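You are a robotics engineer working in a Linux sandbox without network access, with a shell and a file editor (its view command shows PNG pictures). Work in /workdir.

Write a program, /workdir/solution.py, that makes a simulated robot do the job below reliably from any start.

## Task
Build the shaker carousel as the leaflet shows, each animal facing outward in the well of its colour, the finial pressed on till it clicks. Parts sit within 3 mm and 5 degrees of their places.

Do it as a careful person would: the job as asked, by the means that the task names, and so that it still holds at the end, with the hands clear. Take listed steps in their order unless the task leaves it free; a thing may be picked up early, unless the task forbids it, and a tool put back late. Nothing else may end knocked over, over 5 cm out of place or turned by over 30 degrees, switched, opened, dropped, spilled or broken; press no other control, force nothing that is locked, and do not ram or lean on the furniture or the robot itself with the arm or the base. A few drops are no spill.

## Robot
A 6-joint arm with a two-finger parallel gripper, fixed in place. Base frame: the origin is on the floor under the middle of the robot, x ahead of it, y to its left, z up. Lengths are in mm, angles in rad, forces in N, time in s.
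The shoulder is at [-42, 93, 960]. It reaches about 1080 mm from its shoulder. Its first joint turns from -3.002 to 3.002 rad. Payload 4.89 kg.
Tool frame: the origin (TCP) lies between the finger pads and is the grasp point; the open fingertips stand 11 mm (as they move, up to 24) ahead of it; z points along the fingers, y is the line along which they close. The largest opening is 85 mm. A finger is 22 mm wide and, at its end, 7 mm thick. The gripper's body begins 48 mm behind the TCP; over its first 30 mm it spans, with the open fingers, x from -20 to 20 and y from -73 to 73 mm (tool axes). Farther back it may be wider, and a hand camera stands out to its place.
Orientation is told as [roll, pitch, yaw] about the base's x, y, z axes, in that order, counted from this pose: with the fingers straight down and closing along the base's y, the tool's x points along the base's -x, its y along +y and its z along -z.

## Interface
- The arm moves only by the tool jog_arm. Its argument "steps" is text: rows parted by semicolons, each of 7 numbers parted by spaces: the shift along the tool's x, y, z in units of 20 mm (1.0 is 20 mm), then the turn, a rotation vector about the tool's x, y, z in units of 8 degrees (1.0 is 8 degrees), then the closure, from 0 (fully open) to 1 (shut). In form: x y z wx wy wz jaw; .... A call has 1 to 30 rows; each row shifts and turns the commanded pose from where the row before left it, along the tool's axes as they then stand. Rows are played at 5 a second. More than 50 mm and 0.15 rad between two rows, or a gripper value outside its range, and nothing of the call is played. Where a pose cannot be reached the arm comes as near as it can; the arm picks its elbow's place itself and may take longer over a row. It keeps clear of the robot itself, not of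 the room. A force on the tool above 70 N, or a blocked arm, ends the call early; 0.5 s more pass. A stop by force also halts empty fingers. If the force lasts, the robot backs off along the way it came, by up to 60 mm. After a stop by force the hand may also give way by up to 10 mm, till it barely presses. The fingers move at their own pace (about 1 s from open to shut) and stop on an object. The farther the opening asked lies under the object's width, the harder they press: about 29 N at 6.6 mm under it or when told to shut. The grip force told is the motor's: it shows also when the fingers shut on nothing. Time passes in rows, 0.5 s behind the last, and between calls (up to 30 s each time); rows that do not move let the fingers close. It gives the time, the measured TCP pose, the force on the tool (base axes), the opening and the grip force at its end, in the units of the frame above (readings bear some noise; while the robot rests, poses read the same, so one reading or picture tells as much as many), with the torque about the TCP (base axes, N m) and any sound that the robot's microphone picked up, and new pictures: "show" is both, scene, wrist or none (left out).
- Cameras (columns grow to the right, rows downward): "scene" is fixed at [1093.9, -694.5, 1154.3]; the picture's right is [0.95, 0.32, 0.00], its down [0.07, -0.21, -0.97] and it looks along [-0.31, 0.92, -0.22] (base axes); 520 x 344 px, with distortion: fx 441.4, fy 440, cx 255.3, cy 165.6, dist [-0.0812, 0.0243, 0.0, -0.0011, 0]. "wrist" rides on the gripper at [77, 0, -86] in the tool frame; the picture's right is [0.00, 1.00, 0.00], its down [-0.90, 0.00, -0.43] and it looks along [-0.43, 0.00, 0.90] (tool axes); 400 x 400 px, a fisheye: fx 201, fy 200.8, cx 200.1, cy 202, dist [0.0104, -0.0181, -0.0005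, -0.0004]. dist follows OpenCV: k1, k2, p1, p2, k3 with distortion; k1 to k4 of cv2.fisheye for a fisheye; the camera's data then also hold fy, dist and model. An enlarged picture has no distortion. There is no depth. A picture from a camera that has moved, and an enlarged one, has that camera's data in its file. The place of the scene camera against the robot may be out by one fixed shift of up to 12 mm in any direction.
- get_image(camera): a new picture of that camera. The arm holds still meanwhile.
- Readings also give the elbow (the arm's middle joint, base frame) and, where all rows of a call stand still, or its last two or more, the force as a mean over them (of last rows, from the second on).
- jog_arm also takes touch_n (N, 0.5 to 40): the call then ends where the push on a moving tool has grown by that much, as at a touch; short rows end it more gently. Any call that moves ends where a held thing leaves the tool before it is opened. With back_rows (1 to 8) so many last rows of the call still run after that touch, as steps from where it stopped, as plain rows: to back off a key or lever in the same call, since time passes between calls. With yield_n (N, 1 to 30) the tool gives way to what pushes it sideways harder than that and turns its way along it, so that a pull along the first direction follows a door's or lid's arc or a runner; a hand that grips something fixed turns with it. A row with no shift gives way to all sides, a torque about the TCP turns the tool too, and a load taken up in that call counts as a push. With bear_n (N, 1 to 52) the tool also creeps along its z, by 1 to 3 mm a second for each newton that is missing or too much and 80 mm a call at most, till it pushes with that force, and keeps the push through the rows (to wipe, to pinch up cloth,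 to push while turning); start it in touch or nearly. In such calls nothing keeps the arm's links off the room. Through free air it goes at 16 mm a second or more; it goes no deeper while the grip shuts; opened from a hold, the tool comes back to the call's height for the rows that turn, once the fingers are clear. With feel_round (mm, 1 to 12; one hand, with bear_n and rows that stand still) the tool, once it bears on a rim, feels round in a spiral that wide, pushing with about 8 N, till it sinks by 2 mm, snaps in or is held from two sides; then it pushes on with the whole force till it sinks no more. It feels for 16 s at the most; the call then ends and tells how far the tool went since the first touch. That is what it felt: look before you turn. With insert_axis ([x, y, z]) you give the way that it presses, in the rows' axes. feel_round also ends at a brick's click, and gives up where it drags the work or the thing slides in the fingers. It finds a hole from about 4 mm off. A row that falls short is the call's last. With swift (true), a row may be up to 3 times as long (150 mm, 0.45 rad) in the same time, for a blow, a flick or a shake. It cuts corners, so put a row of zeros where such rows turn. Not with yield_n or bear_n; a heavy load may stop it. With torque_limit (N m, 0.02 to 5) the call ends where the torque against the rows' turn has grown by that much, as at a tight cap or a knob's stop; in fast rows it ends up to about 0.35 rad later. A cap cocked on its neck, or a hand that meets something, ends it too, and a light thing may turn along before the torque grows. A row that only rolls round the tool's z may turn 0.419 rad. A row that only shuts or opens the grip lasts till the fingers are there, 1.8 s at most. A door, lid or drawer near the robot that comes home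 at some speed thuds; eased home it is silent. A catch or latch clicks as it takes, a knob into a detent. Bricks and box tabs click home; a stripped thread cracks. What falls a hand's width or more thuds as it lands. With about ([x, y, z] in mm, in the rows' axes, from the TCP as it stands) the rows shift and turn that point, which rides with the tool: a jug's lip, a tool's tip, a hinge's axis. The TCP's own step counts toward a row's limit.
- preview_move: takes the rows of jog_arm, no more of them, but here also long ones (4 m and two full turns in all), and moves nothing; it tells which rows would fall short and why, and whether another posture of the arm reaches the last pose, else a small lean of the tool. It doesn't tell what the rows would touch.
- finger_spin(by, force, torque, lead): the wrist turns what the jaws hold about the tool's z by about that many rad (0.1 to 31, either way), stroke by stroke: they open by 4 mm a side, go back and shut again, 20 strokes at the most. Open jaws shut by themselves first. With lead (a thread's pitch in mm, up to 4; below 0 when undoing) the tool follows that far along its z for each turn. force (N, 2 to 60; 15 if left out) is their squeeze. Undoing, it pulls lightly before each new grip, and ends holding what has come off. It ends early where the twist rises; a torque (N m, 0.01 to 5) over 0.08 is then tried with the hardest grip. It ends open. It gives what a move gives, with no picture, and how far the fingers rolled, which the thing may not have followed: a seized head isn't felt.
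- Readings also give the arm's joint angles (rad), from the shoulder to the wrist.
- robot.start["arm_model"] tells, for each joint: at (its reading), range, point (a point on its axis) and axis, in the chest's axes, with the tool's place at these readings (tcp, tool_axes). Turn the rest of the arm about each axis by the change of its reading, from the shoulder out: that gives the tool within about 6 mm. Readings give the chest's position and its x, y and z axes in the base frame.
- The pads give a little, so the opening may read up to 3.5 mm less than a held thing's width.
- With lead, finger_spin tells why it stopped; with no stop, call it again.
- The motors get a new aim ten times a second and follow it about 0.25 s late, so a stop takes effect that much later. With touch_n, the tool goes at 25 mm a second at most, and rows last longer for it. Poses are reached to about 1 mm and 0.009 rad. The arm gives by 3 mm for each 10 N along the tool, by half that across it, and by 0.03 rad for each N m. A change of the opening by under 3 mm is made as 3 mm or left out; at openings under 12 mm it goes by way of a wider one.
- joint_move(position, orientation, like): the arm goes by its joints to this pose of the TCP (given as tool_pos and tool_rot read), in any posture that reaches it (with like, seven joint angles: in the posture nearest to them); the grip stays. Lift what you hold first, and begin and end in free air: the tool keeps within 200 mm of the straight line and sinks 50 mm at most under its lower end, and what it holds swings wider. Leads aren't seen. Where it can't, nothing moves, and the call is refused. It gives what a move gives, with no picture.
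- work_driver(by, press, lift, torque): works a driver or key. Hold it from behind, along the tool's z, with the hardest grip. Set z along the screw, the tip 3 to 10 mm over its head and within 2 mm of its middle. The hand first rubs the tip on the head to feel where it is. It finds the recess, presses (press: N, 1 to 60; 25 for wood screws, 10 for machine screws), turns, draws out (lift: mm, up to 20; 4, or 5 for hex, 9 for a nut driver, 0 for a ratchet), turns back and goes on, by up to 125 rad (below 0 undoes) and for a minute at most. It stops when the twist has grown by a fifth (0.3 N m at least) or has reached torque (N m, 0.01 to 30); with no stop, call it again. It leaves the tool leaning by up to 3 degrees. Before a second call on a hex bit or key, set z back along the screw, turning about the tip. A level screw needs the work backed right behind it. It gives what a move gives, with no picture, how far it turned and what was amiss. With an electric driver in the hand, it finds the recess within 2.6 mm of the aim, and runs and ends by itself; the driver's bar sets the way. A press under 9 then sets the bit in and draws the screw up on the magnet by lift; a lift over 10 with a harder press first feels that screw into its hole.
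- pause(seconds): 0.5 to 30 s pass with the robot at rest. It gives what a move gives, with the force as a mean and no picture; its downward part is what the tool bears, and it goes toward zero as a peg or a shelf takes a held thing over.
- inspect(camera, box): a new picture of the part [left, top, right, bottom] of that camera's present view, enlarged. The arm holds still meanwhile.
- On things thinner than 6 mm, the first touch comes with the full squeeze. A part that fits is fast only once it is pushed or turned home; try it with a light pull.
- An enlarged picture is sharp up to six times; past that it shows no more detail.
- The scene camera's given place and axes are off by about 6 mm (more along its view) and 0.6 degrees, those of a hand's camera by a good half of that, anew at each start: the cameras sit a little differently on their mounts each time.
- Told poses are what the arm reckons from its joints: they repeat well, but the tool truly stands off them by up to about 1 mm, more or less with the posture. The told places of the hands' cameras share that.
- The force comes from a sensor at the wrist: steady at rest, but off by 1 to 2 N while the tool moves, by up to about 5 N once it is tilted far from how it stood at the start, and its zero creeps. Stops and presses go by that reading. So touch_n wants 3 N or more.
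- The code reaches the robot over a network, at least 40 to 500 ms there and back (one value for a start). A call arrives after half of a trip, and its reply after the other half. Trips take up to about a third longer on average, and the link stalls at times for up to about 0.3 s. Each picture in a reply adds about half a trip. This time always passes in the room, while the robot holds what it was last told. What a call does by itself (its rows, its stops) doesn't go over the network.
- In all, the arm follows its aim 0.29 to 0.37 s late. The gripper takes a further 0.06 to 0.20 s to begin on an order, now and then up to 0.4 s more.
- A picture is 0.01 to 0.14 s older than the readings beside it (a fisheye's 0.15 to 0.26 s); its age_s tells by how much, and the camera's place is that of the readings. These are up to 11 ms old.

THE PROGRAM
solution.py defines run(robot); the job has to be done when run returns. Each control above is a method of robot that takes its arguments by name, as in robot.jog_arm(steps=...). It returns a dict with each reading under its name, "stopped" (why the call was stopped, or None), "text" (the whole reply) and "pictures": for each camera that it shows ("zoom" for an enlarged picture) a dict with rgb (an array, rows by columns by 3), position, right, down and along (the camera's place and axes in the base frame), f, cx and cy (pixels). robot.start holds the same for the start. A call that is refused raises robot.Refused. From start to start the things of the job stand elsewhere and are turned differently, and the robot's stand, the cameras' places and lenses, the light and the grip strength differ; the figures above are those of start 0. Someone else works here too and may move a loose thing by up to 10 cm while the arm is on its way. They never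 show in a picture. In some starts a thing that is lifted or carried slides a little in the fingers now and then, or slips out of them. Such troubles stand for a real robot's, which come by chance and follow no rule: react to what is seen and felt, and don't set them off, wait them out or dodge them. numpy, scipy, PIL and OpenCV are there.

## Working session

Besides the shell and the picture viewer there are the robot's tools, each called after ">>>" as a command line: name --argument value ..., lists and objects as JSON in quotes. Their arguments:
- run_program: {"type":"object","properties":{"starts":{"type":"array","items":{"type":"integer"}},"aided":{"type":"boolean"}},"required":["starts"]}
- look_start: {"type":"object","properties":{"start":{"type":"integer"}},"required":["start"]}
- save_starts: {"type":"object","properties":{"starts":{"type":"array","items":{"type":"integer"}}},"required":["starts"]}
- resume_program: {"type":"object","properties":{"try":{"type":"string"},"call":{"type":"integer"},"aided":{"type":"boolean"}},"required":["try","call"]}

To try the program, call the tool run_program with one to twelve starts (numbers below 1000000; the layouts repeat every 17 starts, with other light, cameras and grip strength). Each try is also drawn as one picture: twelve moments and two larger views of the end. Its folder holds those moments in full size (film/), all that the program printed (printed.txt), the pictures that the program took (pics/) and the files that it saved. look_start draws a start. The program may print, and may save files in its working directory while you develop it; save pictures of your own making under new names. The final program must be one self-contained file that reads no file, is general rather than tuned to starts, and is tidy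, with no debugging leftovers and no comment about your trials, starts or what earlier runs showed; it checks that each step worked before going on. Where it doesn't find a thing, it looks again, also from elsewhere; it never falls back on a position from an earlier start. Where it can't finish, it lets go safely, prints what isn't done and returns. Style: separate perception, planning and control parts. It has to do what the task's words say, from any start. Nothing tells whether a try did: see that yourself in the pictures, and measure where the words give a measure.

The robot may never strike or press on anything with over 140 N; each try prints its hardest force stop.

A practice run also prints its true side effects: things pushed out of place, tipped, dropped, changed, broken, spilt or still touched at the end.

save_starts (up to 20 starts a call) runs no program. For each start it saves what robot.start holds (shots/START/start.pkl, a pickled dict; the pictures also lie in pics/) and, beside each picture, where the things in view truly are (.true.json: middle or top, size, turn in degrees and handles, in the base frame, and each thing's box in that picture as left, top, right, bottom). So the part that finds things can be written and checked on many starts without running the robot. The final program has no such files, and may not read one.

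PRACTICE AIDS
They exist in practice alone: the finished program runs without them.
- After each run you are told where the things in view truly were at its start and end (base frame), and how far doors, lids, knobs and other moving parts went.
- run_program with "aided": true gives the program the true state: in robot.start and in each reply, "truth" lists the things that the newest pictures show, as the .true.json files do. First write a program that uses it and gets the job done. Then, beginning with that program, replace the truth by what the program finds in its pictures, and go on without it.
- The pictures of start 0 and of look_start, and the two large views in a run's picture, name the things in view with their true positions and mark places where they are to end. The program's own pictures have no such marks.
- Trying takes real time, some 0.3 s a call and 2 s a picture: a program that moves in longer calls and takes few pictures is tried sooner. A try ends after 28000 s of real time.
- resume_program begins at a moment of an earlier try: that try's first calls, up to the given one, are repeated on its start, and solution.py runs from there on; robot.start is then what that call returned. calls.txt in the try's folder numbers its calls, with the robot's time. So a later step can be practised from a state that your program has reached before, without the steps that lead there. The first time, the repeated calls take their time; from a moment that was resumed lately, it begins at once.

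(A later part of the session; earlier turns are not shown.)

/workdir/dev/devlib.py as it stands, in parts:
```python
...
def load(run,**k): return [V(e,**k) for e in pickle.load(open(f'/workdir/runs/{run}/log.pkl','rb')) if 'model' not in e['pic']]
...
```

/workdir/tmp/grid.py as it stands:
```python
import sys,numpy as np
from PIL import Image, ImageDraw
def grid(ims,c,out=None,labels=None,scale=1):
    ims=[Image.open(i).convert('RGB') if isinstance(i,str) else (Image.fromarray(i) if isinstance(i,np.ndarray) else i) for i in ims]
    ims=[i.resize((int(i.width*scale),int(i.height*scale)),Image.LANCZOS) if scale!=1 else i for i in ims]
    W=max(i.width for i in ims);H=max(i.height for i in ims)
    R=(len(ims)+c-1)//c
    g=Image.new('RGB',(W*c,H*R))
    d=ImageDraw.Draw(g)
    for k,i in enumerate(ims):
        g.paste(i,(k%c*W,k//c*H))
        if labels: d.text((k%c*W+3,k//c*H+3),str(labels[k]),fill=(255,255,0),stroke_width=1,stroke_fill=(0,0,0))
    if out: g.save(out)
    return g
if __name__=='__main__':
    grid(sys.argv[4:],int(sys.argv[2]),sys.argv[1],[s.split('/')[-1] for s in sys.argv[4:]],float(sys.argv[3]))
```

```bash
cd /workdir; cat dev/devlib.py; cat dev/animals1.txt; cat dev/fitan.py; cat tmp/show.py; cat solution.py | tail -60
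```

```text
import pickle,sys,time
exec(open('/workdir/dev/p1_geometry.py').read())
from scipy.optimize import least_squares
sys.path.insert(0,'/workdir/tmp')
from grid import grid
np.set_printoptions(suppress=True,precision=2,linewidth=160)
class V:
    def __init__(s,e,fromtool=False):
        p=e['pic'];s.e=e;s.rgb=p['rgb'];s.f=p['f'];s.c=np.array([p['cx'],p['cy']]);s.tag=e['tag']
        s.told=frame(p['position'],Rotation.from_matrix(np.array([p['right'],p['down'],p['along']]).T).as_matrix())
        if fromtool: s.told[:3,3]=e['p']+e['R']@[77,0,-86]
        s.pose=s.told;s.img=cv2.GaussianBlur(np.sqrt(p['rgb'].astype(np.float32)/255),(0,0),0.8)
    def project(s,P):
        q=apply(inverse(s.pose),P);return q[:,:2]/q[:,2:]*s.f+s.c
    def maps(s):
        gx,gy=cv2.Sobel(s.img,-1,1,0)/8,cv2.Sobel(s.img,-1,0,1)/8
        E=np.array([norm(gx*np.float32(np.cos(a))+gy*np.float32(np.sin(a))) for a in np.arange(8)*np.pi/8])
        E=(E-np.roll(E,4,0))/(E.max(0)+.02)
        return np.array([cv2.GaussianBlur(e,(0,0),1.5) for e in E])
    def search(s,P,T,reach):
        u=s.project(P);t=unit(s.project(P+T*.1)-u);k=np.round(np.arctan2(-t[:,0],t[:,1])/np.pi*8).astype(int)%8
        r=int(reach);E=np.pad(s.maps(),((0,0),(r,r),(r,r)));sc=np.zeros((2*r+1,2*r+1))
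        for (x,y),j in zip(np.round(u).astype(int),k):
            if 0<=x<s.rgb.shape[1] and 0<=y<s.rgb.shape[0]: sc+=E[j,y:y+2*r+1,x:x+2*r+1]
        y,x=np.unravel_index(sc.argmax(),sc.shape);return np.array([x-r,y-r])
    def match(s,P,T,reach,shift=0):
        u=s.project(P);t=unit(s.project(P+T*.1)-u);n=t[:,::-1]*[1,-1];u=u+shift
        k=np.arange(-reach-1,reach+1.01,.5)
        g=(u[:,None]+k[None,:,None]*n[:,None]).astype(np.float32)
        prof=sum(cv2.remap(s.img,g[...,0]+np.float32(a)*t[:,:1].astype(np.float32),g[...,1]+np.float32(a)*t[:,1:].astype(np.float32),cv2.INTER_LINEAR,borderMode=cv2.BORDER_REPLICATE) for a in(-1.5,0,1.5))/3
        d=norm(prof[:,2:]-prof[:,:-2]);k=k[1:-1]
        peak=(d[:,1:-1]>=d[:,:-2])&(d[:,1:-1]>d[:,2:])
        sc=np.minimum(d[:,1:-1],.08)*peak*np.exp(-.5*(k[1:-1]/reach*1.3)**2)
        i=sc.argmax(1)+1;r=np.arange(len(P));a,b,c=d[r,i-1],d[r,i],d[r,i+1]
        off=k[i]+.25*np.clip((a-c)/(a-2*b+c-1e-9),-2,2)
        w=np.clip((b-.008)/.04,0,1)*(sc.max(1)>0)*((u>3)&(u<np.array(s.rgb.shape[1::-1])-4)).all(1)
        return u+off[:,None]*n,n,w
def load(run,**k): return [V(e,**k) for e in pickle.load(open(f'/workdir/runs/{run}/log.pkl','rb')) if 'model' not in e['pic']]
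def cor(x): return frame(x[:3],turn(np.array(x[3:6])/100))
def overlay(v,shape,pose,sc=2,col=(255,255,0)):
    im=cv2.resize(v.rgb,None,fx=sc,fy=sc,interpolation=cv2.INTER_CUBIC)
    P,T=shape.outline(apply(inverse(pose),v.pose[:3,3]))
    for u in (v.project(apply(pose,P))+.5)*sc-.5: cv2.circle(im,tuple(int(round(c*16)) for c in u),14,col,-1,cv2.LINE_AA,4)
    return im
def lathe(*levels):
    return [Cone(0,0,z0,r0,0,0,z1,r1) for (z0,r0),(z1,r1) in zip(levels,levels[1:]) if z1>z0+.06]
def alloutline(shape,eye):
    cs=[p.outline(eye) for p in shape.solids+shape.marks]
    return [np.vstack(c) for c in zip(*cs)]
def rectify(v,origin,ex,ey,xr,yr,s=5):
    X,Y=np.meshgrid(np.arange(xr[0]*s,xr[1]*s)/s,np.arange(yr[1]*s,yr[0]*s,-1)/s)
    u=v.project(np.array(origin)+X.reshape(-1,1)*ex+Y.reshape(-1,1)*ey).reshape(*X.shape,2).astype(np.float32)
    im=cv2.remap(v.rgb,u[...,0],u[...,1],cv2.INTER_CUBIC)
    im=(255*(im/255)**.75).astype(np.uint8)
    o=im.copy()
    for x in range(int(np.ceil(xr[0]/10))*10,xr[1],10):
        cv2.line(o,(int((x-xr[0])*s),0),(int((x-xr[0])*s),9999),(255,255,255),1)
    for y in range(int(np.ceil(yr[0]/10))*10,yr[1],10):
        cv2.line(o,(0,int((yr[1]-y)*s)),(9999,int((yr[1]-y)*s)),(255,255,255),1)
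    im=cv2.addWeighted(im,.7,o,.3,0)
    for x in range(int(np.ceil(xr[0]/10))*10,xr[1],10): cv2.putText(im,str(x),(int((x-xr[0])*s)+1,im.shape[0]-3),0,.35,(0,0,0))
    for y in range(int(np.ceil(yr[0]/10))*10,yr[1],10): cv2.putText(im,str(y),(0,int((yr[1]-y)*s)-1),0,.35,(0,0,0))
    return im
class FastShape(Shape):
    def __init__(s,solids,marks=()): s.solids,s.marks=list(solids),list(marks)
def bundle(types,insts,cams,reaches,viewsig=(.3,.05),freecam=True,verbose=True):
    """types: name->dict(make,x,sig); insts: list of dict(type,pose,views,cam,sig(6)); cams: name->6 vector"""
    idx={};n=0
    for k,t in types.items():
        t['x']=np.array(t['x'],float);t.setdefault('x0',t['x'].copy());idx['t',k]=np.arange(n,n+len(t['x']));n+=len(t['x'])
    for k in cams: idx['c',k]=np.arange(n,n+6);n+=6
    for i,I in enumerate(insts):
        idx['i',i]=np.arange(n,n+6);n+=6;I.setdefault('d',np.zeros(6))
        for v in I['views']:
            if ('v',id(v)) not in idx: idx['v',id(v)]=np.arange(n,n+6);n+=6
            if not hasattr(v,'d'): v.d=np.zeros(6)
    def ipose(I,d): return turned_about(shifted(I['pose'],d[:3]),I['pose'][:3,3]+d[:3],d[3:]/100)
    for reach in reaches:
        H=np.zeros((n,n));g=np.zeros(n);stat={}
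        def prior(ix,x,sig):
            sig=np.broadcast_to(sig,x.shape);H[ix,ix]+=1/sig**2;g[ix]-=x/sig**2
        shapes={}
        for k,t in types.items():
            prior(idx['t',k],t['x']-t['x0'],np.array(t['sig'],float))
            base=t['make'](t['x']);alt=[]
            for j in range(len(t['x'])):
                alt.append([t['make'](t['x']+e*np.eye(len(t['x']))[j]) for e in(.01,-.01)] if np.broadcast_to(t['sig'],t['x'].shape)[j]>1e-3 else None)
            shapes[k]=base,alt
        for k in cams:
            if freecam: prior(idx['c',k],cams[k],np.array([4,4,4,.6,.6,.6]))
            else: prior(idx['c',k],np.zeros(6),1e-4)
        done=set()
        for i,I in enumerate(insts):
            prior(idx['i',i],I['d'],np.array(I['sig'],float))
            base,alt=shapes[I['type']];pose=ipose(I,I['d']);I['fit']=pose
            for v in I['views']:
                if id(v) not in done: prior(idx['v',id(v)],v.d,np.repeat(viewsig,3));done.add(id(v))
                v.pose=shifted(v.told,v.d[:3])@cor(cams[I['cam']]+np.r_[0,0,0,v.d[3:]])
                eye=apply(inverse(pose),v.pose[:3,3]);P,T=alloutline(base,eye);vis=~base.hides(P,eye)
                W=apply(pose,P[vis]);scale=v.f/norm(eye)
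                TT=unit(T[vis])@pose[:3,:3].T
                if reach>3: u,nn,w=v.match(W,TT,max(2,1.5*scale),v.search(W,TT,reach*scale))
                else: u,nn,w=v.match(W,TT,max(2,reach*scale))
                res=lambda W,c=None:((((lambda q:q[:,:2]/q[:,2:]*v.f+v.c)(apply(inverse(v.pose if c is None else c),W)))-u)*nn).sum(1)
                r=res(W);cols=[];ix=[]
                for j,a in enumerate(alt):
                    if a is None: continue
                    for sh,e in zip(a,(.01,-.01)):
                        Q=alloutline(sh,eye)[0]
                        if len(Q)==len(P): cols.append((res(apply(pose,Q[vis]))-r)/e);ix.append(idx['t',I['type']][j]);break
                for j in range(6):
                    e=np.eye(6)[j]*.01
                    cols.append((res(apply(ipose(I,I['d']+e),P[vis]))-r)/.01);ix.append(idx['i',i][j])
                    c=(res(W,v.pose@cor(e))-r)/.01;cols.append(c);ix.append(idx['c',I['cam']][j])
                    cols.append((res(W,shifted(v.pose,e[:3]))-r)/.01 if j<3 else c);ix.append(idx['v',id(v)][j])
                J=np.array(cols).T;s=max(.6,reach*scale/3);ww=w/(1+(r/s)**2)**2/s**2/3
                H[np.ix_(ix,ix)]+=J.T@(J*ww[:,None]);g[ix]-=J.T@(r*ww)
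                stat.setdefault(I['type'],[]).append((w*(np.abs(r)<.3*scale)).sum()/len(w))
        dx=np.linalg.solve(H,g)
        for k,t in types.items(): t['x']+=dx[idx['t',k]]
        for k in cams: cams[k]=cams[k]+dx[idx['c',k]]
        done=set()
        for i,I in enumerate(insts):
            I['d']=I['d']+dx[idx['i',i]];I['fit']=ipose(I,I['d'])
            for v in I['views']:
                if id(v) not in done: v.d=v.d+dx[idx['v',id(v)]];done.add(id(v))
        if verbose: print(reach,{k:round(float(np.mean(s)),2) for k,s in stat.items()},flush=True)
    for I in insts:
        for v in I['views']: v.pose=shifted(v.told,v.d[:3])@cor(cams[I['cam']]+np.r_[0,0,0,v.d[3:]])
def mk_foot(x): return FastShape(lathe((0,x[0]),(x[1],x[0]),(x[2],x[3]))+lathe((x[2],x[4]),(x[5]-1,x[4]),(x[5],x[4]-1)))
def mk_bearing(x): return FastShape(lathe((0,x[0]),(x[1],x[0])),[Ring(0,0,x[1],x[2])])
def mk_col(x): return FastShape(lathe((0,x[0]),(x[1],x[0]))+lathe((x[1],x[2]),(x[3]-1,x[2]),(x[3],x[2]-1)),[Ring(0,0,z,x[0]) for z in x[4:8]])
def mk_tray(n):
    def mk(x):
        s=lathe((0,x[0]),(x[1],x[0]))+lathe((x[1],x[2]),(x[3],x[2]));m=[Ring(0,0,x[3],x[4])]
        for k in range(n):
            c=x[5]*heading(k*2*np.pi/n);s.append(Cone(c[0],c[1],x[1],x[6],c[0],c[1],x[7],x[6]));m.append(Ring(c[0],c[1],x[7],x[8]))
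        return FastShape(s,m)
    return mk
def mk_canopy(x):
    m=[Ring(0,0,x[4],x[5])]
    for k in range(16):
        h=heading(k*np.pi/8);f=lambda s:(x[0]+(x[3]-x[0])*s)*h+UP*(x[1]+(x[2]-x[1])*s)
        m.append(Line(*f(.03),*f(.75)))
    return FastShape(lathe((0,x[0]),(x[1],x[0]),(x[2],x[3]),(x[4],x[3])),m)
hen
ball -1.5 0 22.5 17.4 15.2 14.4 0
balls -1.7 13.8 25.3 12.9 3.1 7.9 3.3 -4.3
ball 9.6 0 41.9 7.2 7.4 14.5 -1.8
ball 10.2 0 55.1 7.7 7 7.3 0
ball 18.7 0 55.1 2.9 1.5 1.2 -1.1
ball 17.7 0 48.8 1.4 1.3 3.5 0.9
ball 6.4 0 62.7 2.5 1.3 3.8 1.4
ball 10.5 0 64.3 2.4 1.3 3.4 0.4
ball 14.7 0 62.8 2.4 1.4 3.6 -3.8
balls 14.5 5.7 57 1.3 1.2 1.4 0 0
ball -16.2 0 38.4 3.4 2.2 11.1 -9.5
balls -15.6 5.1 36.6 3.7 2.1 11.3 -13 -13
holes -3 36.5
pig
ball -3.2 0 27.2 16.1 13.3 12.9 2.5
ball 10.7 0 30.7 8.4 8.9 9 0
ball 18.9 0 29.2 2.2 4.7 3.5 -0.4
balls 16.3 3.9 35.6 1.3 1.4 1.3 0 0
balls 10.5 6.7 40.2 1.8 2.9 4 0.8 -19.3
cones 8 6.9 6 3.2 8 6.7 20.8 3.2
cones -11.7 6.6 6 2.9 -11.4 6.4 20.6 3.1
ball -20.3 0 31.3 2.4 0.8 2.7 0
holes -6.5 39.2
fox
ball 0.4 0 21.8 17.9 17 17.1 0
cone 0.1 0 25.7 17.4 0 0 53.6 9.4
ball 3.2 0 63.2 12.1 13.7 12.4 0
ball 15.5 0 60.6 8.7 3.9 4 -2.9
ball 24.1 0 61.7 1.9 1.8 2 0
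balls 14.6 5.9 67.4 1.2 1.5 1.4 0 0
cones 1.7 8.2 70.6 5 1.7 10.7 81.1 0.4
balls 13.5 6.8 26.5 3.9 4.6 15.5 -1.4 -1.1
balls 15.1 8.9 11.7 6.7 4.7 4.3 -3.1 0.8
balls -1.2 13.6 18.6 9.5 4.9 11.7 -2.5 -3.9
ball! -15.1 7.9 29.4 4.3 5.7 19.5 0.8
ball! -14.6 8 45.7 3.5 4 6.2 2.1
holes 0 75
cat
ball -0.2 0 21.7 17.3 16.5 16.3 0
cone 0 0 25.7 17.1 0 0 53 9.6
ball 3.1 0 63.3 12.2 13.2 12.5 0
ball 13.6 0 60 4.4 7.1 5.3 0
ball 18 0 61.9 1.9 1.8 2 0
balls 14.7 6 67.5 1.3 1.3 1.4 0 0
cones 1.5 8.1 70.7 5 1.5 10.7 81.1 0.4
balls 13.7 7.1 26.7 3.6 4.3 15.3 -1.8 -0.1
balls 15.2 8.9 11.9 6.9 4.9 4.3 2 2.8
balls -1.3 13.2 17.8 9.4 5.4 10.9 1.1 -3.7
cone -17.7 9.3 21.4 2.4 -15.5 6.1 39.5 2.3
holes -0.7 74.7
dog
ball 0.1 0 21.9 17.7 16.9 16.6 0
cone -0.1 0 25.3 17.2 0.5 0 53.3 9.5
ball 3 0 63.2 12.4 13.4 12.5 0
ball 14.6 0 60.1 8.9 6.6 5.5 -0.9
ball 24.1 0 61.8 1.9 1.8 2 0
balls 14.7 5.6 67.5 1.1 1.4 1.5 0 0
balls 1.5 14.4 62.5 6.4 2.9 10.2 -0.3 -0.2
balls 13.7 7.1 26.5 3.6 4.1 15.5 -1.1 0.1
balls 15.3 8.9 11.9 6.5 4.9 4.3 1.8 0.6
balls -1.1 13.4 17.9 9.8 5.1 11.5 -1.1 -5.4
cone -17.6 9.5 21.6 2.3 -14.5 7 40 2.3
holes -0.9 74.3
rabbit
ball -2.7 0 20.7 14.9 13.2 14.3 0
ball 4.4 0 25.2 7.9 10 11.1 -0.5
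ball 9.4 0 39.2 10 8.6 8 0
ball 18.2 0 40.9 1.2 1.2 1.2 0
balls 15.4 6.5 43.9 1.2 1.1 1.3 0 0
balls 4 4.4 57.9 2.1 3 14 -14 -7.3
balls -4 11.3 17 10.6 4.6 9 -1.8 -2.7
balls 10.6 6.5 10.8 6.3 3.6 3.4 3.7 0.1
ball -17.5 0 17.5 4.1 4.4 4.3 0
holes -5.7 34.7
bear
ball -1.6 0 27.9 13.1 14.6 19.8 -0.3
cone -1.5 0 6 10.7 -0.9 0 13.5 11
cone -0.3 0 42.8 10.5 -0.3 0 45.3 10.9
ball 0.7 0 56.8 11.4 12.8 12.1 0
ball 11.6 0 53.7 5.1 5.4 4.4 0
ball 16.2 0 55.3 2 1.9 1.9 0
balls 11.4 4.8 61 1.4 1.3 1.3 0 0
balls -0.1 9.6 67.4 2.2 4.1 4.3 1.2 -0.7
balls 5 13.6 34.4 3.9 3.7 10.4 -27.9 -1.1
balls 8.7 9.6 13 8.5 5.2 5.2 0.5 0.1
ball 9.8 0 28 3.4 8.8 11.9 -0.5
holes -0.2 68.5
owl
cone 0 0 7.9 12.7 0 0 18.9 15.7
cone 0.3 0 19.4 16.3 -0.1 0 48.9 15.3
ball -0.1 0 49.5 15.2 15.1 17 0
balls 2.4 9.8 64.6 2.2 2.2 5.9 0.1 -24.7
balls 13.3 6.5 51.3 2.4 6.7 6.8 -0.4 0.6
balls 15.2 6.4 51.2 1.6 3.6 3.6 -0.2 -0.1
ball 16.3 0 44.8 1.8 1.5 3.7 2.8
balls -2.6 15.1 30.8 9.3 3 15.7 1.4 -0.3
balls 13.1 4.8 9 3.7 3.2 2.5 1.9 -0.9
holes 0.2 65.6
sys_argv=__import__('sys').argv
exec(open('/workdir/tmp/an.py').read().split("if __name__")[0])
def parse(fn):
    M={}
    for l in open(fn):
        w=l.split()
        if len(w)==1:cur=M[w[0]]=[]
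        elif w:cur.append((w[0],[float(x) for x in w[1:]]))
    return M
def build(rows,base=(18.5,6.5)):
    S=[Cone(0,0,0,base[0],0,0,base[1],base[0])]
    for k,v in rows:
        if k in('ball','ball!'):S.append(Ball(*v))
        if k=='balls':S+=[Ball(*v),Ball(*(np.array(v)*[1,-1,1,1,1,1,1,-1]))]
        if k=='cone':S.append(Cone(*v))
        if k=='cones':S+=[Cone(*v),Cone(*(np.array(v)*[1,-1,1,1,1,-1,1,1]))]
        if k=='holes':S+=[Ball(v[0],y,v[1],.9,.9,.9) for y in(-2.4,0,2.4)]
    return FastShape(S)
def mktype(rows,f=1):
    x=[18.5,6.5];sig=[.1,.3]
    for k,v in rows:
        x+=v
        if k[:4]=='ball':
            s=[1.5,0 if k=='ball' else 1.5,1.5]+[min(1.2,.2*r) for r in v[3:6]]+[6 if max(v[3:6])>1.3*min(v[3:6]) else 0]*(len(v)-6)
        elif k[:4]=='cone': s=[1,1 if v[1] else 0,1,.2*min(v[3],5)]*1+[1,1 if v[5] else 0,1,.2*min(v[7],5)]
        else: s=[1.5,1.5]
        sig+=s
    def unpack(x):
        i=2;R=[]
        for k,v in rows:R.append((k,list(x[i:i+len(v)])));i+=len(v)
        return R
    return dict(make=lambda x:build(unpack(x),x[:2]),x=x,sig=np.maximum(np.array(sig)*f,1e-4),unpack=unpack)
def dump(types,fn):
    with open(fn,'w') as f:
        for n,t in types.items():
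            f.write(n+'\n')
            for k,v in t['unpack'](t['x']):f.write(k+' '+' '.join('%g'%(round(a,1)+0) for a in v)+'\n')
if __name__=='__main__':
    M=parse('/workdir/dev/animals0.txt');A=animals();types={}
    for n,rows in M.items():
        t=types[n]=mktype(rows)
        for I in A[n]:I['sig']=[1,1,.05,.001,.001,.5]
        bundle({n:t},A[n],dict(cams),[2,2,1.5,1.5,1.2,1,1,.8,.7,.6,.5,.5],viewsig=(.25,.03),freecam=False,verbose=False)
        print(n,t['x'][:2],[I['d'] for I in A[n]],flush=True)
    dump(types,'/workdir/dev/animals1.txt')
    ims=[]
    for n,t in types.items():
        L=[(v,I) for I in A[n] for v in I['views']]
        for j in np.linspace(0,len(L)-1,6).astype(int):
            v,I=L[j];ims.append(overlay(v,t['make'](t['x']),I['fit'],1.2)[30:450,120:360])
    grid(ims[:24],8,'/workdir/tmp/a.png');grid(ims[24:],8,'/workdir/tmp/b.png')
import sys,pickle
sys.path.insert(0,'/workdir/tmp')
from grid import grid
L=pickle.load(open(sys.argv[1],'rb'))
f=sys.argv[2]; c=int(sys.argv[3]); sc=float(sys.argv[4]) if len(sys.argv)>4 else 1
sel=[(i,e) for i,e in enumerate(L) if eval(f)]
grid([e['pic']['rgb'] for i,e in sel],c,'/workdir/tmp/a.png',[f"{i} {e['tag']} f={e['pic']['f']:.0f}" for i,e in sel],sc)
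print(len(sel),len(L))
    def cam(s):
        c=dict(s.w0);M=s.R@s.R0.T
        for k in('right','down','along'):c[k]=M@s.w0[k]
        c['position']=s.p+M@(s.w0['position']-s.p0);return c
    def keep(s,r,tag):
        for k,v in r['pictures'].items():
            s.log.append(dict(tag=tag,kind=k,pic=v,p=s.p,R=s.R,truth=r.get('truth'),w=s.last['grip_width'],q=s.last['joint angles']))
    def snap(s,tag='',camera='wrist'):
        r=s.robot.get_image(camera=camera);s.keep(r,tag);return r
    def zoom(s,P,rad,tag='',camera='wrist'):
        c=s.cam() if camera=='wrist' else s.robot.start['pictures']['scene']
        u=project(c,P)[0];h=c['f']*rad/np.linalg.norm(np.array(P)-c['position'])
        H,W=c['rgb'].shape[:2]
        b=[max(0,u[0]-h),max(0,u[1]-h),min(W,u[0]+h),min(H,u[1]+h)]
        r=s.robot.inspect(camera=camera,box=[int(round(v)) for v in b]);s.keep(r,tag);return r
    def save(s,n='log.pkl'):pickle.dump(s.log,open(n,'wb'))
def ik(p,R):
    z,x=R[:,2],R[:,0]
    W=np.array(p)-242*z-[60,0,960];r=np.hypot(*W[:2])
    if r<200:return None
    q1=np.arctan2(W[1],W[0])-np.arcsin(134/r);n=np.array([-np.sin(q1),np.cos(q1),0]);u=np.array([np.cos(q1),np.sin(q1),0])
    d=np.cross(z,n);d/=np.linalg.norm(d);V=W-100*d;D=np.hypot(V@u,V[2])
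    if D>816:return None
    q4=np.arccos((D*D-425**2-392**2)/(2*425*392));q2=np.arctan2(V@u,V[2])-np.arctan2(392*np.sin(q4),425+392*np.cos(q4))
    return np.array([q1,q2,D,q4,q2+q4+np.arctan2(d[2],d@u),np.arccos(n@z),np.arctan2(np.cross(-d,x)@z,-d@x)])
def ok(p,R):
    q=ik(p,R);return q is not None and 330<q[2]<808 and abs(q[6])<2.95 and .5<q[5]<2.6
def transit(a,p,R,zsafe=980):
    q0=ik(a.p,a.R);q1=ik(p,R)
    def yaw_of(p,R,q): return q[0]-q[6]
    y0=a.last['joint angles'][0]-a.last['joint angles'][6];y1=yaw_of(p,R,q1)
    if abs(y1-y0)>2.2:
        m=(a.p+p)/2;m[2]=max(a.p[2],p[2],900);r=np.hypot(m[0]-60,m[1])
        if r>820:m[:2]=[60,0]+(m[:2]-[60,0])*820/r
        a.go(m,tool_R((y0+y1)/2))
    a.go(p,R,rest=2)
def orbit(a,c,rad,tag,dist=230,az=range(-150,151,60),leans=(.6,),top=True):
    c=np.array(c,float);b=np.arctan2(c[1],c[0]-60)
    views=[(np.radians(y),l) for l in leans for y in az]
    if top:views.insert(len(views)//2,(0.,None))
    for y,l in views:
        if l is None: R=tool_R(b+y);cam=c+[0,0,dist]
        else:
            R=tool_R(b+y,l);cam=c-dist*(R@[-.43,0,.9])
        p=cam-R@CAM
        if ok(p,R) and p[2]>840:
            transit(a,p,R);a.zoom(c,rad,tag)
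def run(robot):
    a=Arm(robot);T=robot.start['truth']
    s=robot.start['pictures']['scene'];c=s['position']+s['along']*(830-s['position'][2])/s['along'][2]
    b0=np.arctan2(c[1],c[0]-60);print('b0',np.degrees(b0))
    for k,d in enumerate(range(-48,49,16)):
        b=b0+np.radians(d);r=(670,810)[k%2]
        a.go([60+r*np.cos(b),r*np.sin(b),1070],tool_R(b),rest=1);a.snap('survey')
    c=np.array([t for t in T if 'foot' in t['name']][0]['centre'])*[1,1,0]+[0,0,760];b=np.arctan2(c[1],c[0]-60)
    for y,l,dist,off in((2.4,-.1,330,0),(1.4,.45,270,.1),(0,.5,260,.1),(0,-.3,380,0),(0,0,250,.3),(-1.5,.45,270,.1),(-2.6,-.1,330,0)):
        R=tool_R(b+y,l);t=.445-off;cam=c-dist*(R@[-np.sin(t),0,np.cos(t)]);p=cam-R@CAM
        if ok(p,R): transit(a,p,R);a.zoom(c,115,'foot')
        else: print('skip',y,l)
    a.save()
```

View /workdir/start0/pics/000_scene.png

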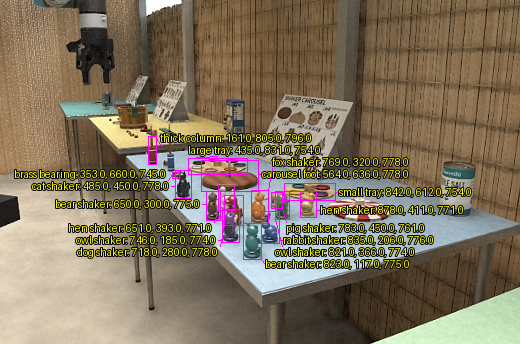

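```bash
cd /workdir; cat tmp/grid.py; python3 tmp/show.py runs/007_start0/log.pkl "e['tag']=='survey'" 4 1.2; cp tmp/a.png tmp/c.png; python3 tmp/show.py runs/007_start13/log.pkl "e['tag']=='survey'" 4 1.2
```

```text
import sys,numpy as np
from PIL import Image, ImageDraw
def grid(ims,c,out=None,labels=None,scale=1):
    ims=[Image.open(i).convert('RGB') if isinstance(i,str) else (Image.fromarray(i) if isinstance(i,np.ndarray) else i) for i in ims]
    ims=[i.resize((int(i.width*scale),int(i.height*scale)),Image.LANCZOS) if scale!=1 else i for i in ims]
    W=max(i.width for i in ims);H=max(i.height for i in ims)
    R=(len(ims)+c-1)//c
    g=Image.new('RGB',(W*c,H*R))
    d=ImageDraw.Draw(g)
    for k,i in enumerate(ims):
        g.paste(i,(k%c*W,k//c*H))
        if labels: d.text((k%c*W+3,k//c*H+3),str(labels[k]),fill=(255,255,0),stroke_width=1,stroke_fill=(0,0,0))
    if out: g.save(out)
    return g
if __name__=='__main__':
    grid(sys.argv[4:],int(sys.argv[2]),sys.argv[1],[s.split('/')[-1] for s in sys.argv[4:]],float(sys.argv[3]))
7 13
7 14
```

View /workdir/tmp/c.png

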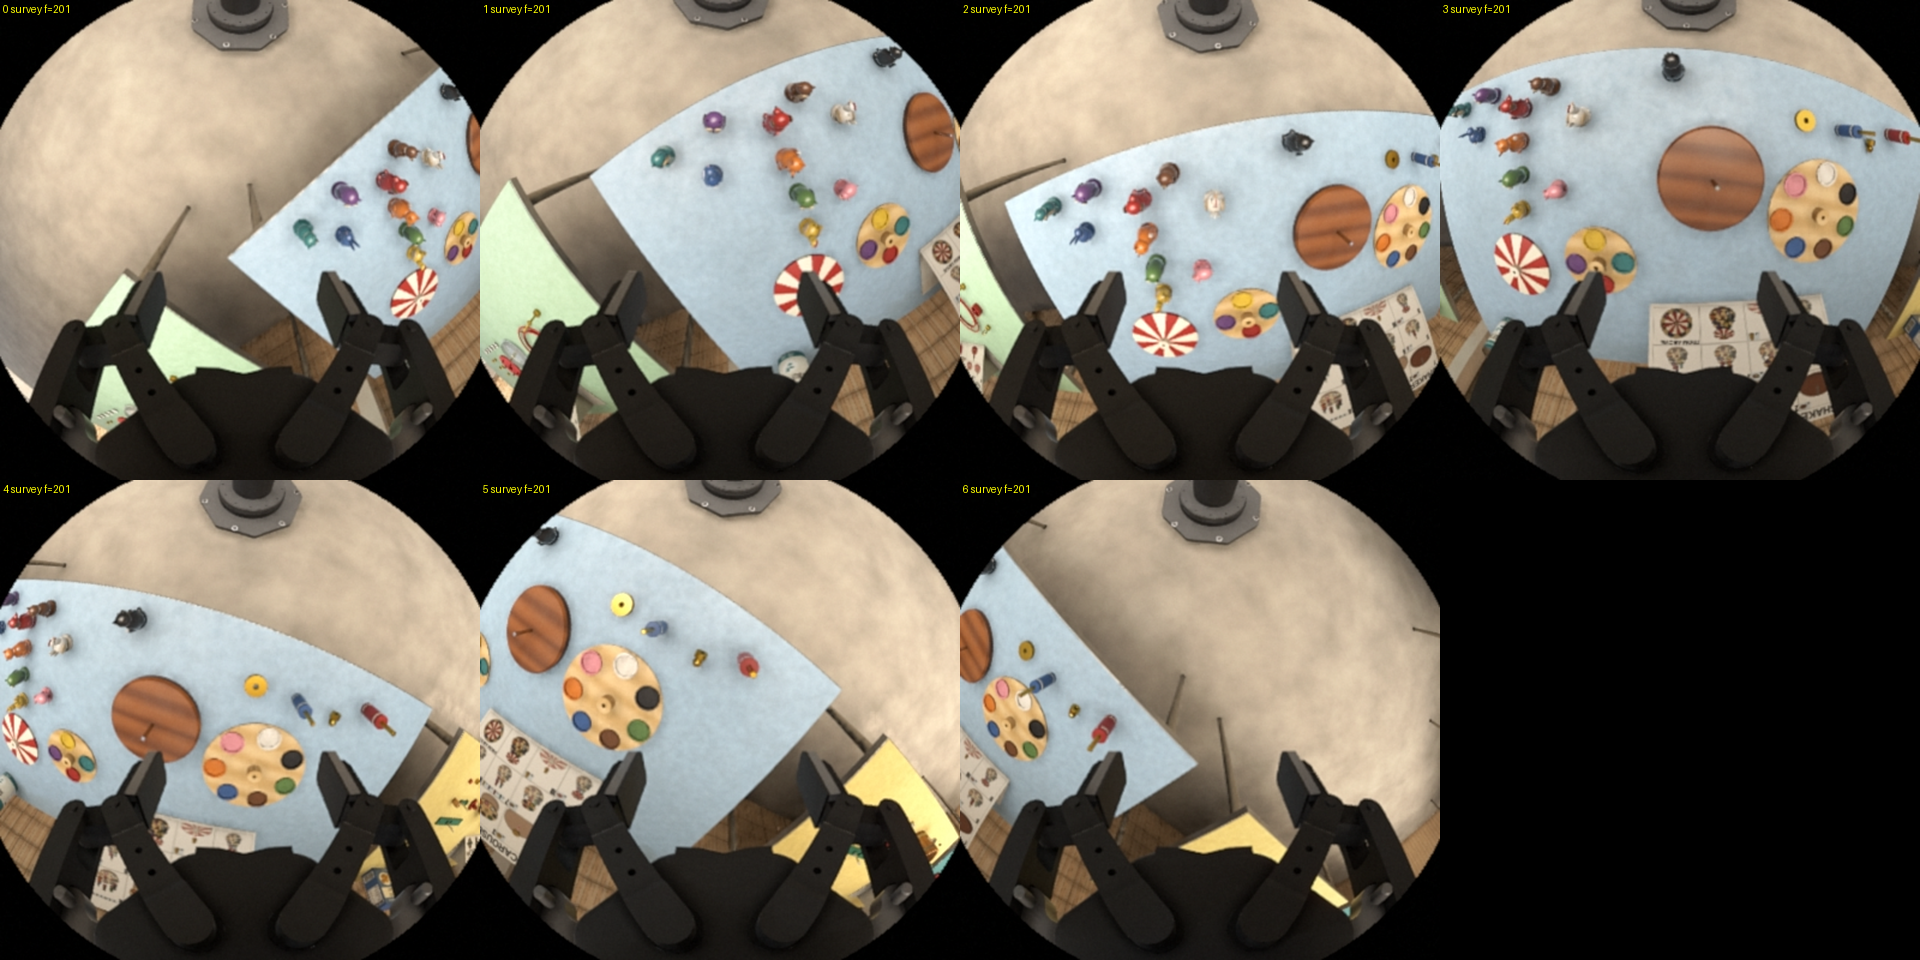

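View /workdir/tmp/a.png

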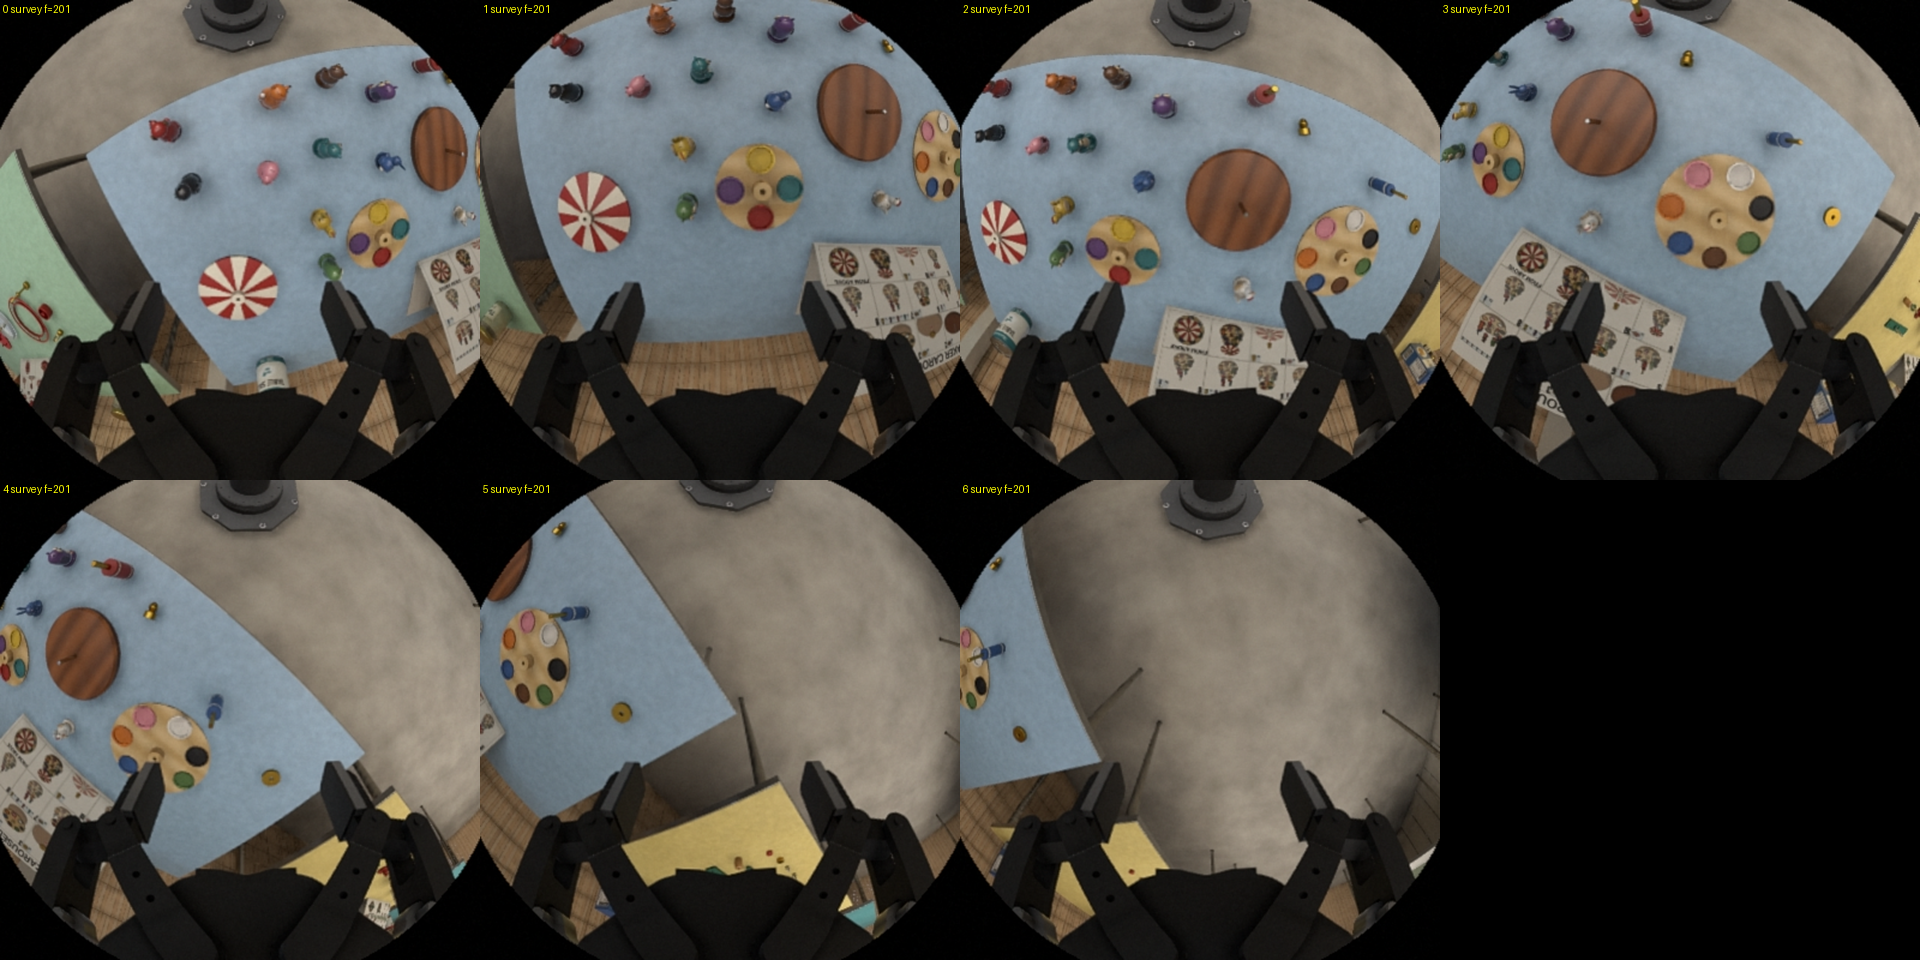

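```bash
cd /workdir; cat > tmp/t.py <<'E'
import pickle,numpy as np
from scipy.spatial.transform import Rotation as Rot
np.set_printoptions(suppress=True,precision=3,linewidth=200)
for i in range(17):
    s=pickle.load(open(f'shots/{i}/start.pkl','rb'))
    R=Rot.from_euler('xyz',s['tool_rot']).as_matrix()@np.diag([-1.,1,-1]);w=s['pictures']['wrist']
    print(i,R.T@(np.array(w['position'])-s['tool_pos']),R.T@w['along'],w['f'],w['cx'],w['cy'],s['tool_pos'],s['chest position'],s['arm_model']['joints'][0]['point'] if 'joints' in s['arm_model'] else '')
print({k:v for k,v in s.items() if k not in('pictures','text')})
print({k:v for k,v in w.items() if k!='rgb'})
print(s['text'])
E
python3 tmp/t.py; ls runs/007_start0 runs/007_start0/film | head -40; cat runs/007_start0/calls.txt | head
```

```text
0 [ 76.831   0.846 -85.454] [-0.428  0.002  0.904] 201.0 200.1 202.0 [240.2, 396.6, 1089.8] [-0.0, 0.1, 960.2] 
1 [ 76.9  -0.8 -85.9] [-0.431  0.001  0.902] 201.0 200.1 202.0 [461.7, 439.1, 1031.6] [-0.0, -0.1, 960.0] 
2 [ 77.1  -0.5 -85.6] [-0.43  -0.001  0.903] 201.0 200.1 202.0 [221.0, 476.4, 1058.4] [-0.1, 0.1, 960.0] 
3 [ 76.771   0.2   -85.447] [-0.43   0.001  0.903] 201.0 200.1 202.0 [419.6, 241.7, 1051.7] [0.2, 0.1, 960.0] 
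4 [ 76.901   0.818 -85.699] [-0.431  0.     0.902] 201.0 200.1 202.0 [377.9, 333.2, 1015.8] [-0.1, -0.0, 959.9] 
5 [ 77.4   0.4 -85.6] [-0.43   0.001  0.903] 201.0 200.1 202.0 [527.2, 190.7, 1065.5] [0.2, -0.1, 959.9] 
6 [ 75.929   0.2   -85.452] [-0.43   0.     0.903] 201.0 200.1 202.0 [291.2, 523.0, 1049.0] [-0.1, 0.1, 960.2] 
7 [ 76.7   0.7 -85.8] [-0.429 -0.     0.903] 201.0 200.1 202.0 [564.0, -206.4, 998.9] [-0.1, 0.0, 959.9] 
8 [ 75.928   0.    -85.952] [-0.431 -0.     0.902] 201.0 200.1 202.0 [332.0, 306.7, 1087.9] [0.1, -0.1, 959.9] 
9 [ 76.    0.6 -85.6] [-0.43   0.001  0.903] 201.0 200.1 202.0 [544.5, 200.3, 1025.8] [0.1, 0.1, 960.0] 
10 [ 75.9   0.5 -85.5] [-0.43   0.     0.903] 201.0 200.1 202.0 [549.6, 108.5, 1060.2] [-0.1, -0.1, 960.2] 
11 [ 77.7   0.3 -85.6] [-0.431 -0.002  0.903] 201.0 200.1 202.0 [388.5, 452.5, 1041.4] [-0.1, 0.1, 960.1] 
12 [ 76.   -0.5 -85.9] [-0.43   0.     0.903] 201.0 200.1 202.0 [368.2, 277.4, 1078.7] [0.0, 0.2, 960.2] 
13 [ 76.    0.3 -85.6] [-0.43   0.002  0.903] 201.0 200.1 202.0 [547.9, -277.0, 1047.5] [-0.0, -0.1, 960.1] 
14 [ 76.129   0.024 -85.853] [-0.429 -0.001  0.903] 201.0 200.1 202.0 [528.4, 187.7, 1052.4] [0.1, 0.1, 959.9] 
15 [ 77.3  -0.1 -86.1] [-0.43   0.     0.903] 201.0 200.1 202.0 [478.6, 394.6, 1033.3] [-0.0, 0.0, 960.1] 
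16 [ 75.9   0.7 -85.2] [-0.431  0.     0.902] 201.0 200.1 202.0 [581.3, 139.2, 1074.5] [-0.0, 0.1, 959.9] 
{'stopped': None, 'time_s': 0.0, 'tool_pos': [581.3, 139.2, 1074.5], 'tool_rot': [0.0, 0.0, 0.0], 'force': [0.0, 0.0, 0.0], 'wrist_torque': [0.0, 0.0, 0.0], 'grip_width': 85.2, 'gripper_force': 0.1, 'joint angles': [0.01, 0.086, 0.0, 1.656, 1.742, 1.571, 0.01], 'elbow': [95.9, 7.0, 1383.2], 'chest position': [-0.0, 0.1, 959.9], 'chest axes': [[1.0, 0.0, 0.0], [0.0, 1.0, 0.0], [0.0, 0.0, 1.0]], 'arm_model': {'at': [0.00995, 0.08587, 0.0, 1.65562, 1.74131, 1.5708, 0.00977], 'range': [[-2.96706, 2.96706], [-1.65806, 1.95477], [0.0, 0.0], [0.03491, 2.86234], [-1.15192, 4.76475], [-2.96706, 2.96706], [-3.05433, 3.05433]], 'point': [[60.0, 0.0, 0.0], [58.6, 138.0, 0.0], [58.6, 138.0, 0.0], [96.4, 7.4, 423.4], [482.7, 11.2, 356.8], [481.4, 138.2, 356.8], [581.4, 139.2, 256.8]], 'axis': [[0.0, 0.0, 1.0], [-0.01, 0.9999, 0.0], [0.0, 0.0, 0.0], [-0.01, 0.9999, 0.0], [0.01, -0.9999, 0.0], [-1.0, -0.01, 0.0003], [-0.0003, 0.0, -1.0]], 'slides': [False, False, False, False, False, False, False], 'tcp': [581.3, 139.2, 114.7], 'tool_axes': [[-1.0, -0.0002, 0.0003], [-0.0002, 1.0, 0.0], [-0.0003, 0.0, -1.0]]}}
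{'position': array([ 505.4,  139.9, 1159.7]), 'right': array([0.002, 1.   , 0.001]), 'down': array([ 0.902, -0.002,  0.431]), 'along': array([ 0.431,  0.   , -0.902]), 'f': 201.0, 'cx': 200.1, 'cy': 202.0, 'fy': 200.8, 'dist': array([ 0.01 , -0.018, -0.001, -0.   ]), 'model': 'fisheye', 'age_s': 0.201}
time_s: 0.0
tool_pos: [581.3, 139.2, 1074.5]
tool_rot: [0.0, 0.0, 0.0]
force: [0.0, 0.0, 0.0]
wrist_torque: [0.0, 0.0, 0.0]
grip_width: 85.2
gripper_force: 0.1
joint angles: [0.01, 0.086, 0.0, 1.656, 1.742, 1.571, 0.01]
elbow: [95.9, 7.0, 1383.2]
chest position: [-0.0, 0.1, 959.9]
chest axes: [[1.0, 0.0, 0.0], [0.0, 1.0, 0.0], [0.0, 0.0, 1.0]]
runs/007_start0:
calls.txt
film
film.png
log.pkl
pics
printed.txt
solution.py

runs/007_start0/film:
00_0s.png
01_6s.png
02_6s.png
03_13s.png
04_13s.png
05_23s.png
06_23s.png
07_29s.png
08_29s.png
09_35s.png
10_35s.png
11_38s.png
1 4.1 s jog_arm
2 4.1 s get_image
3 6.4 s jog_arm
4 6.5 s get_image
5 8.8 s jog_arm
6 8.8 s get_image
7 11.1 s jog_arm
8 11.2 s get_image
9 13.5 s jog_arm
10 13.5 s get_image
```

```bash
cd /workdir; python3 tmp/grid.py tmp/a.png 2 1.5 runs/003_start5/pics/00[2-5]_zoom.png; python3 tmp/show.py runs/007_start11/log.pkl "e['tag']=='foot'" 4 1; cp tmp/a.png tmp/c.png;  python3 tmp/grid.py tmp/a.png 2 1.5 runs/003_start5/pics/00[2-5]_zoom.png
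```

```text
7 14
```

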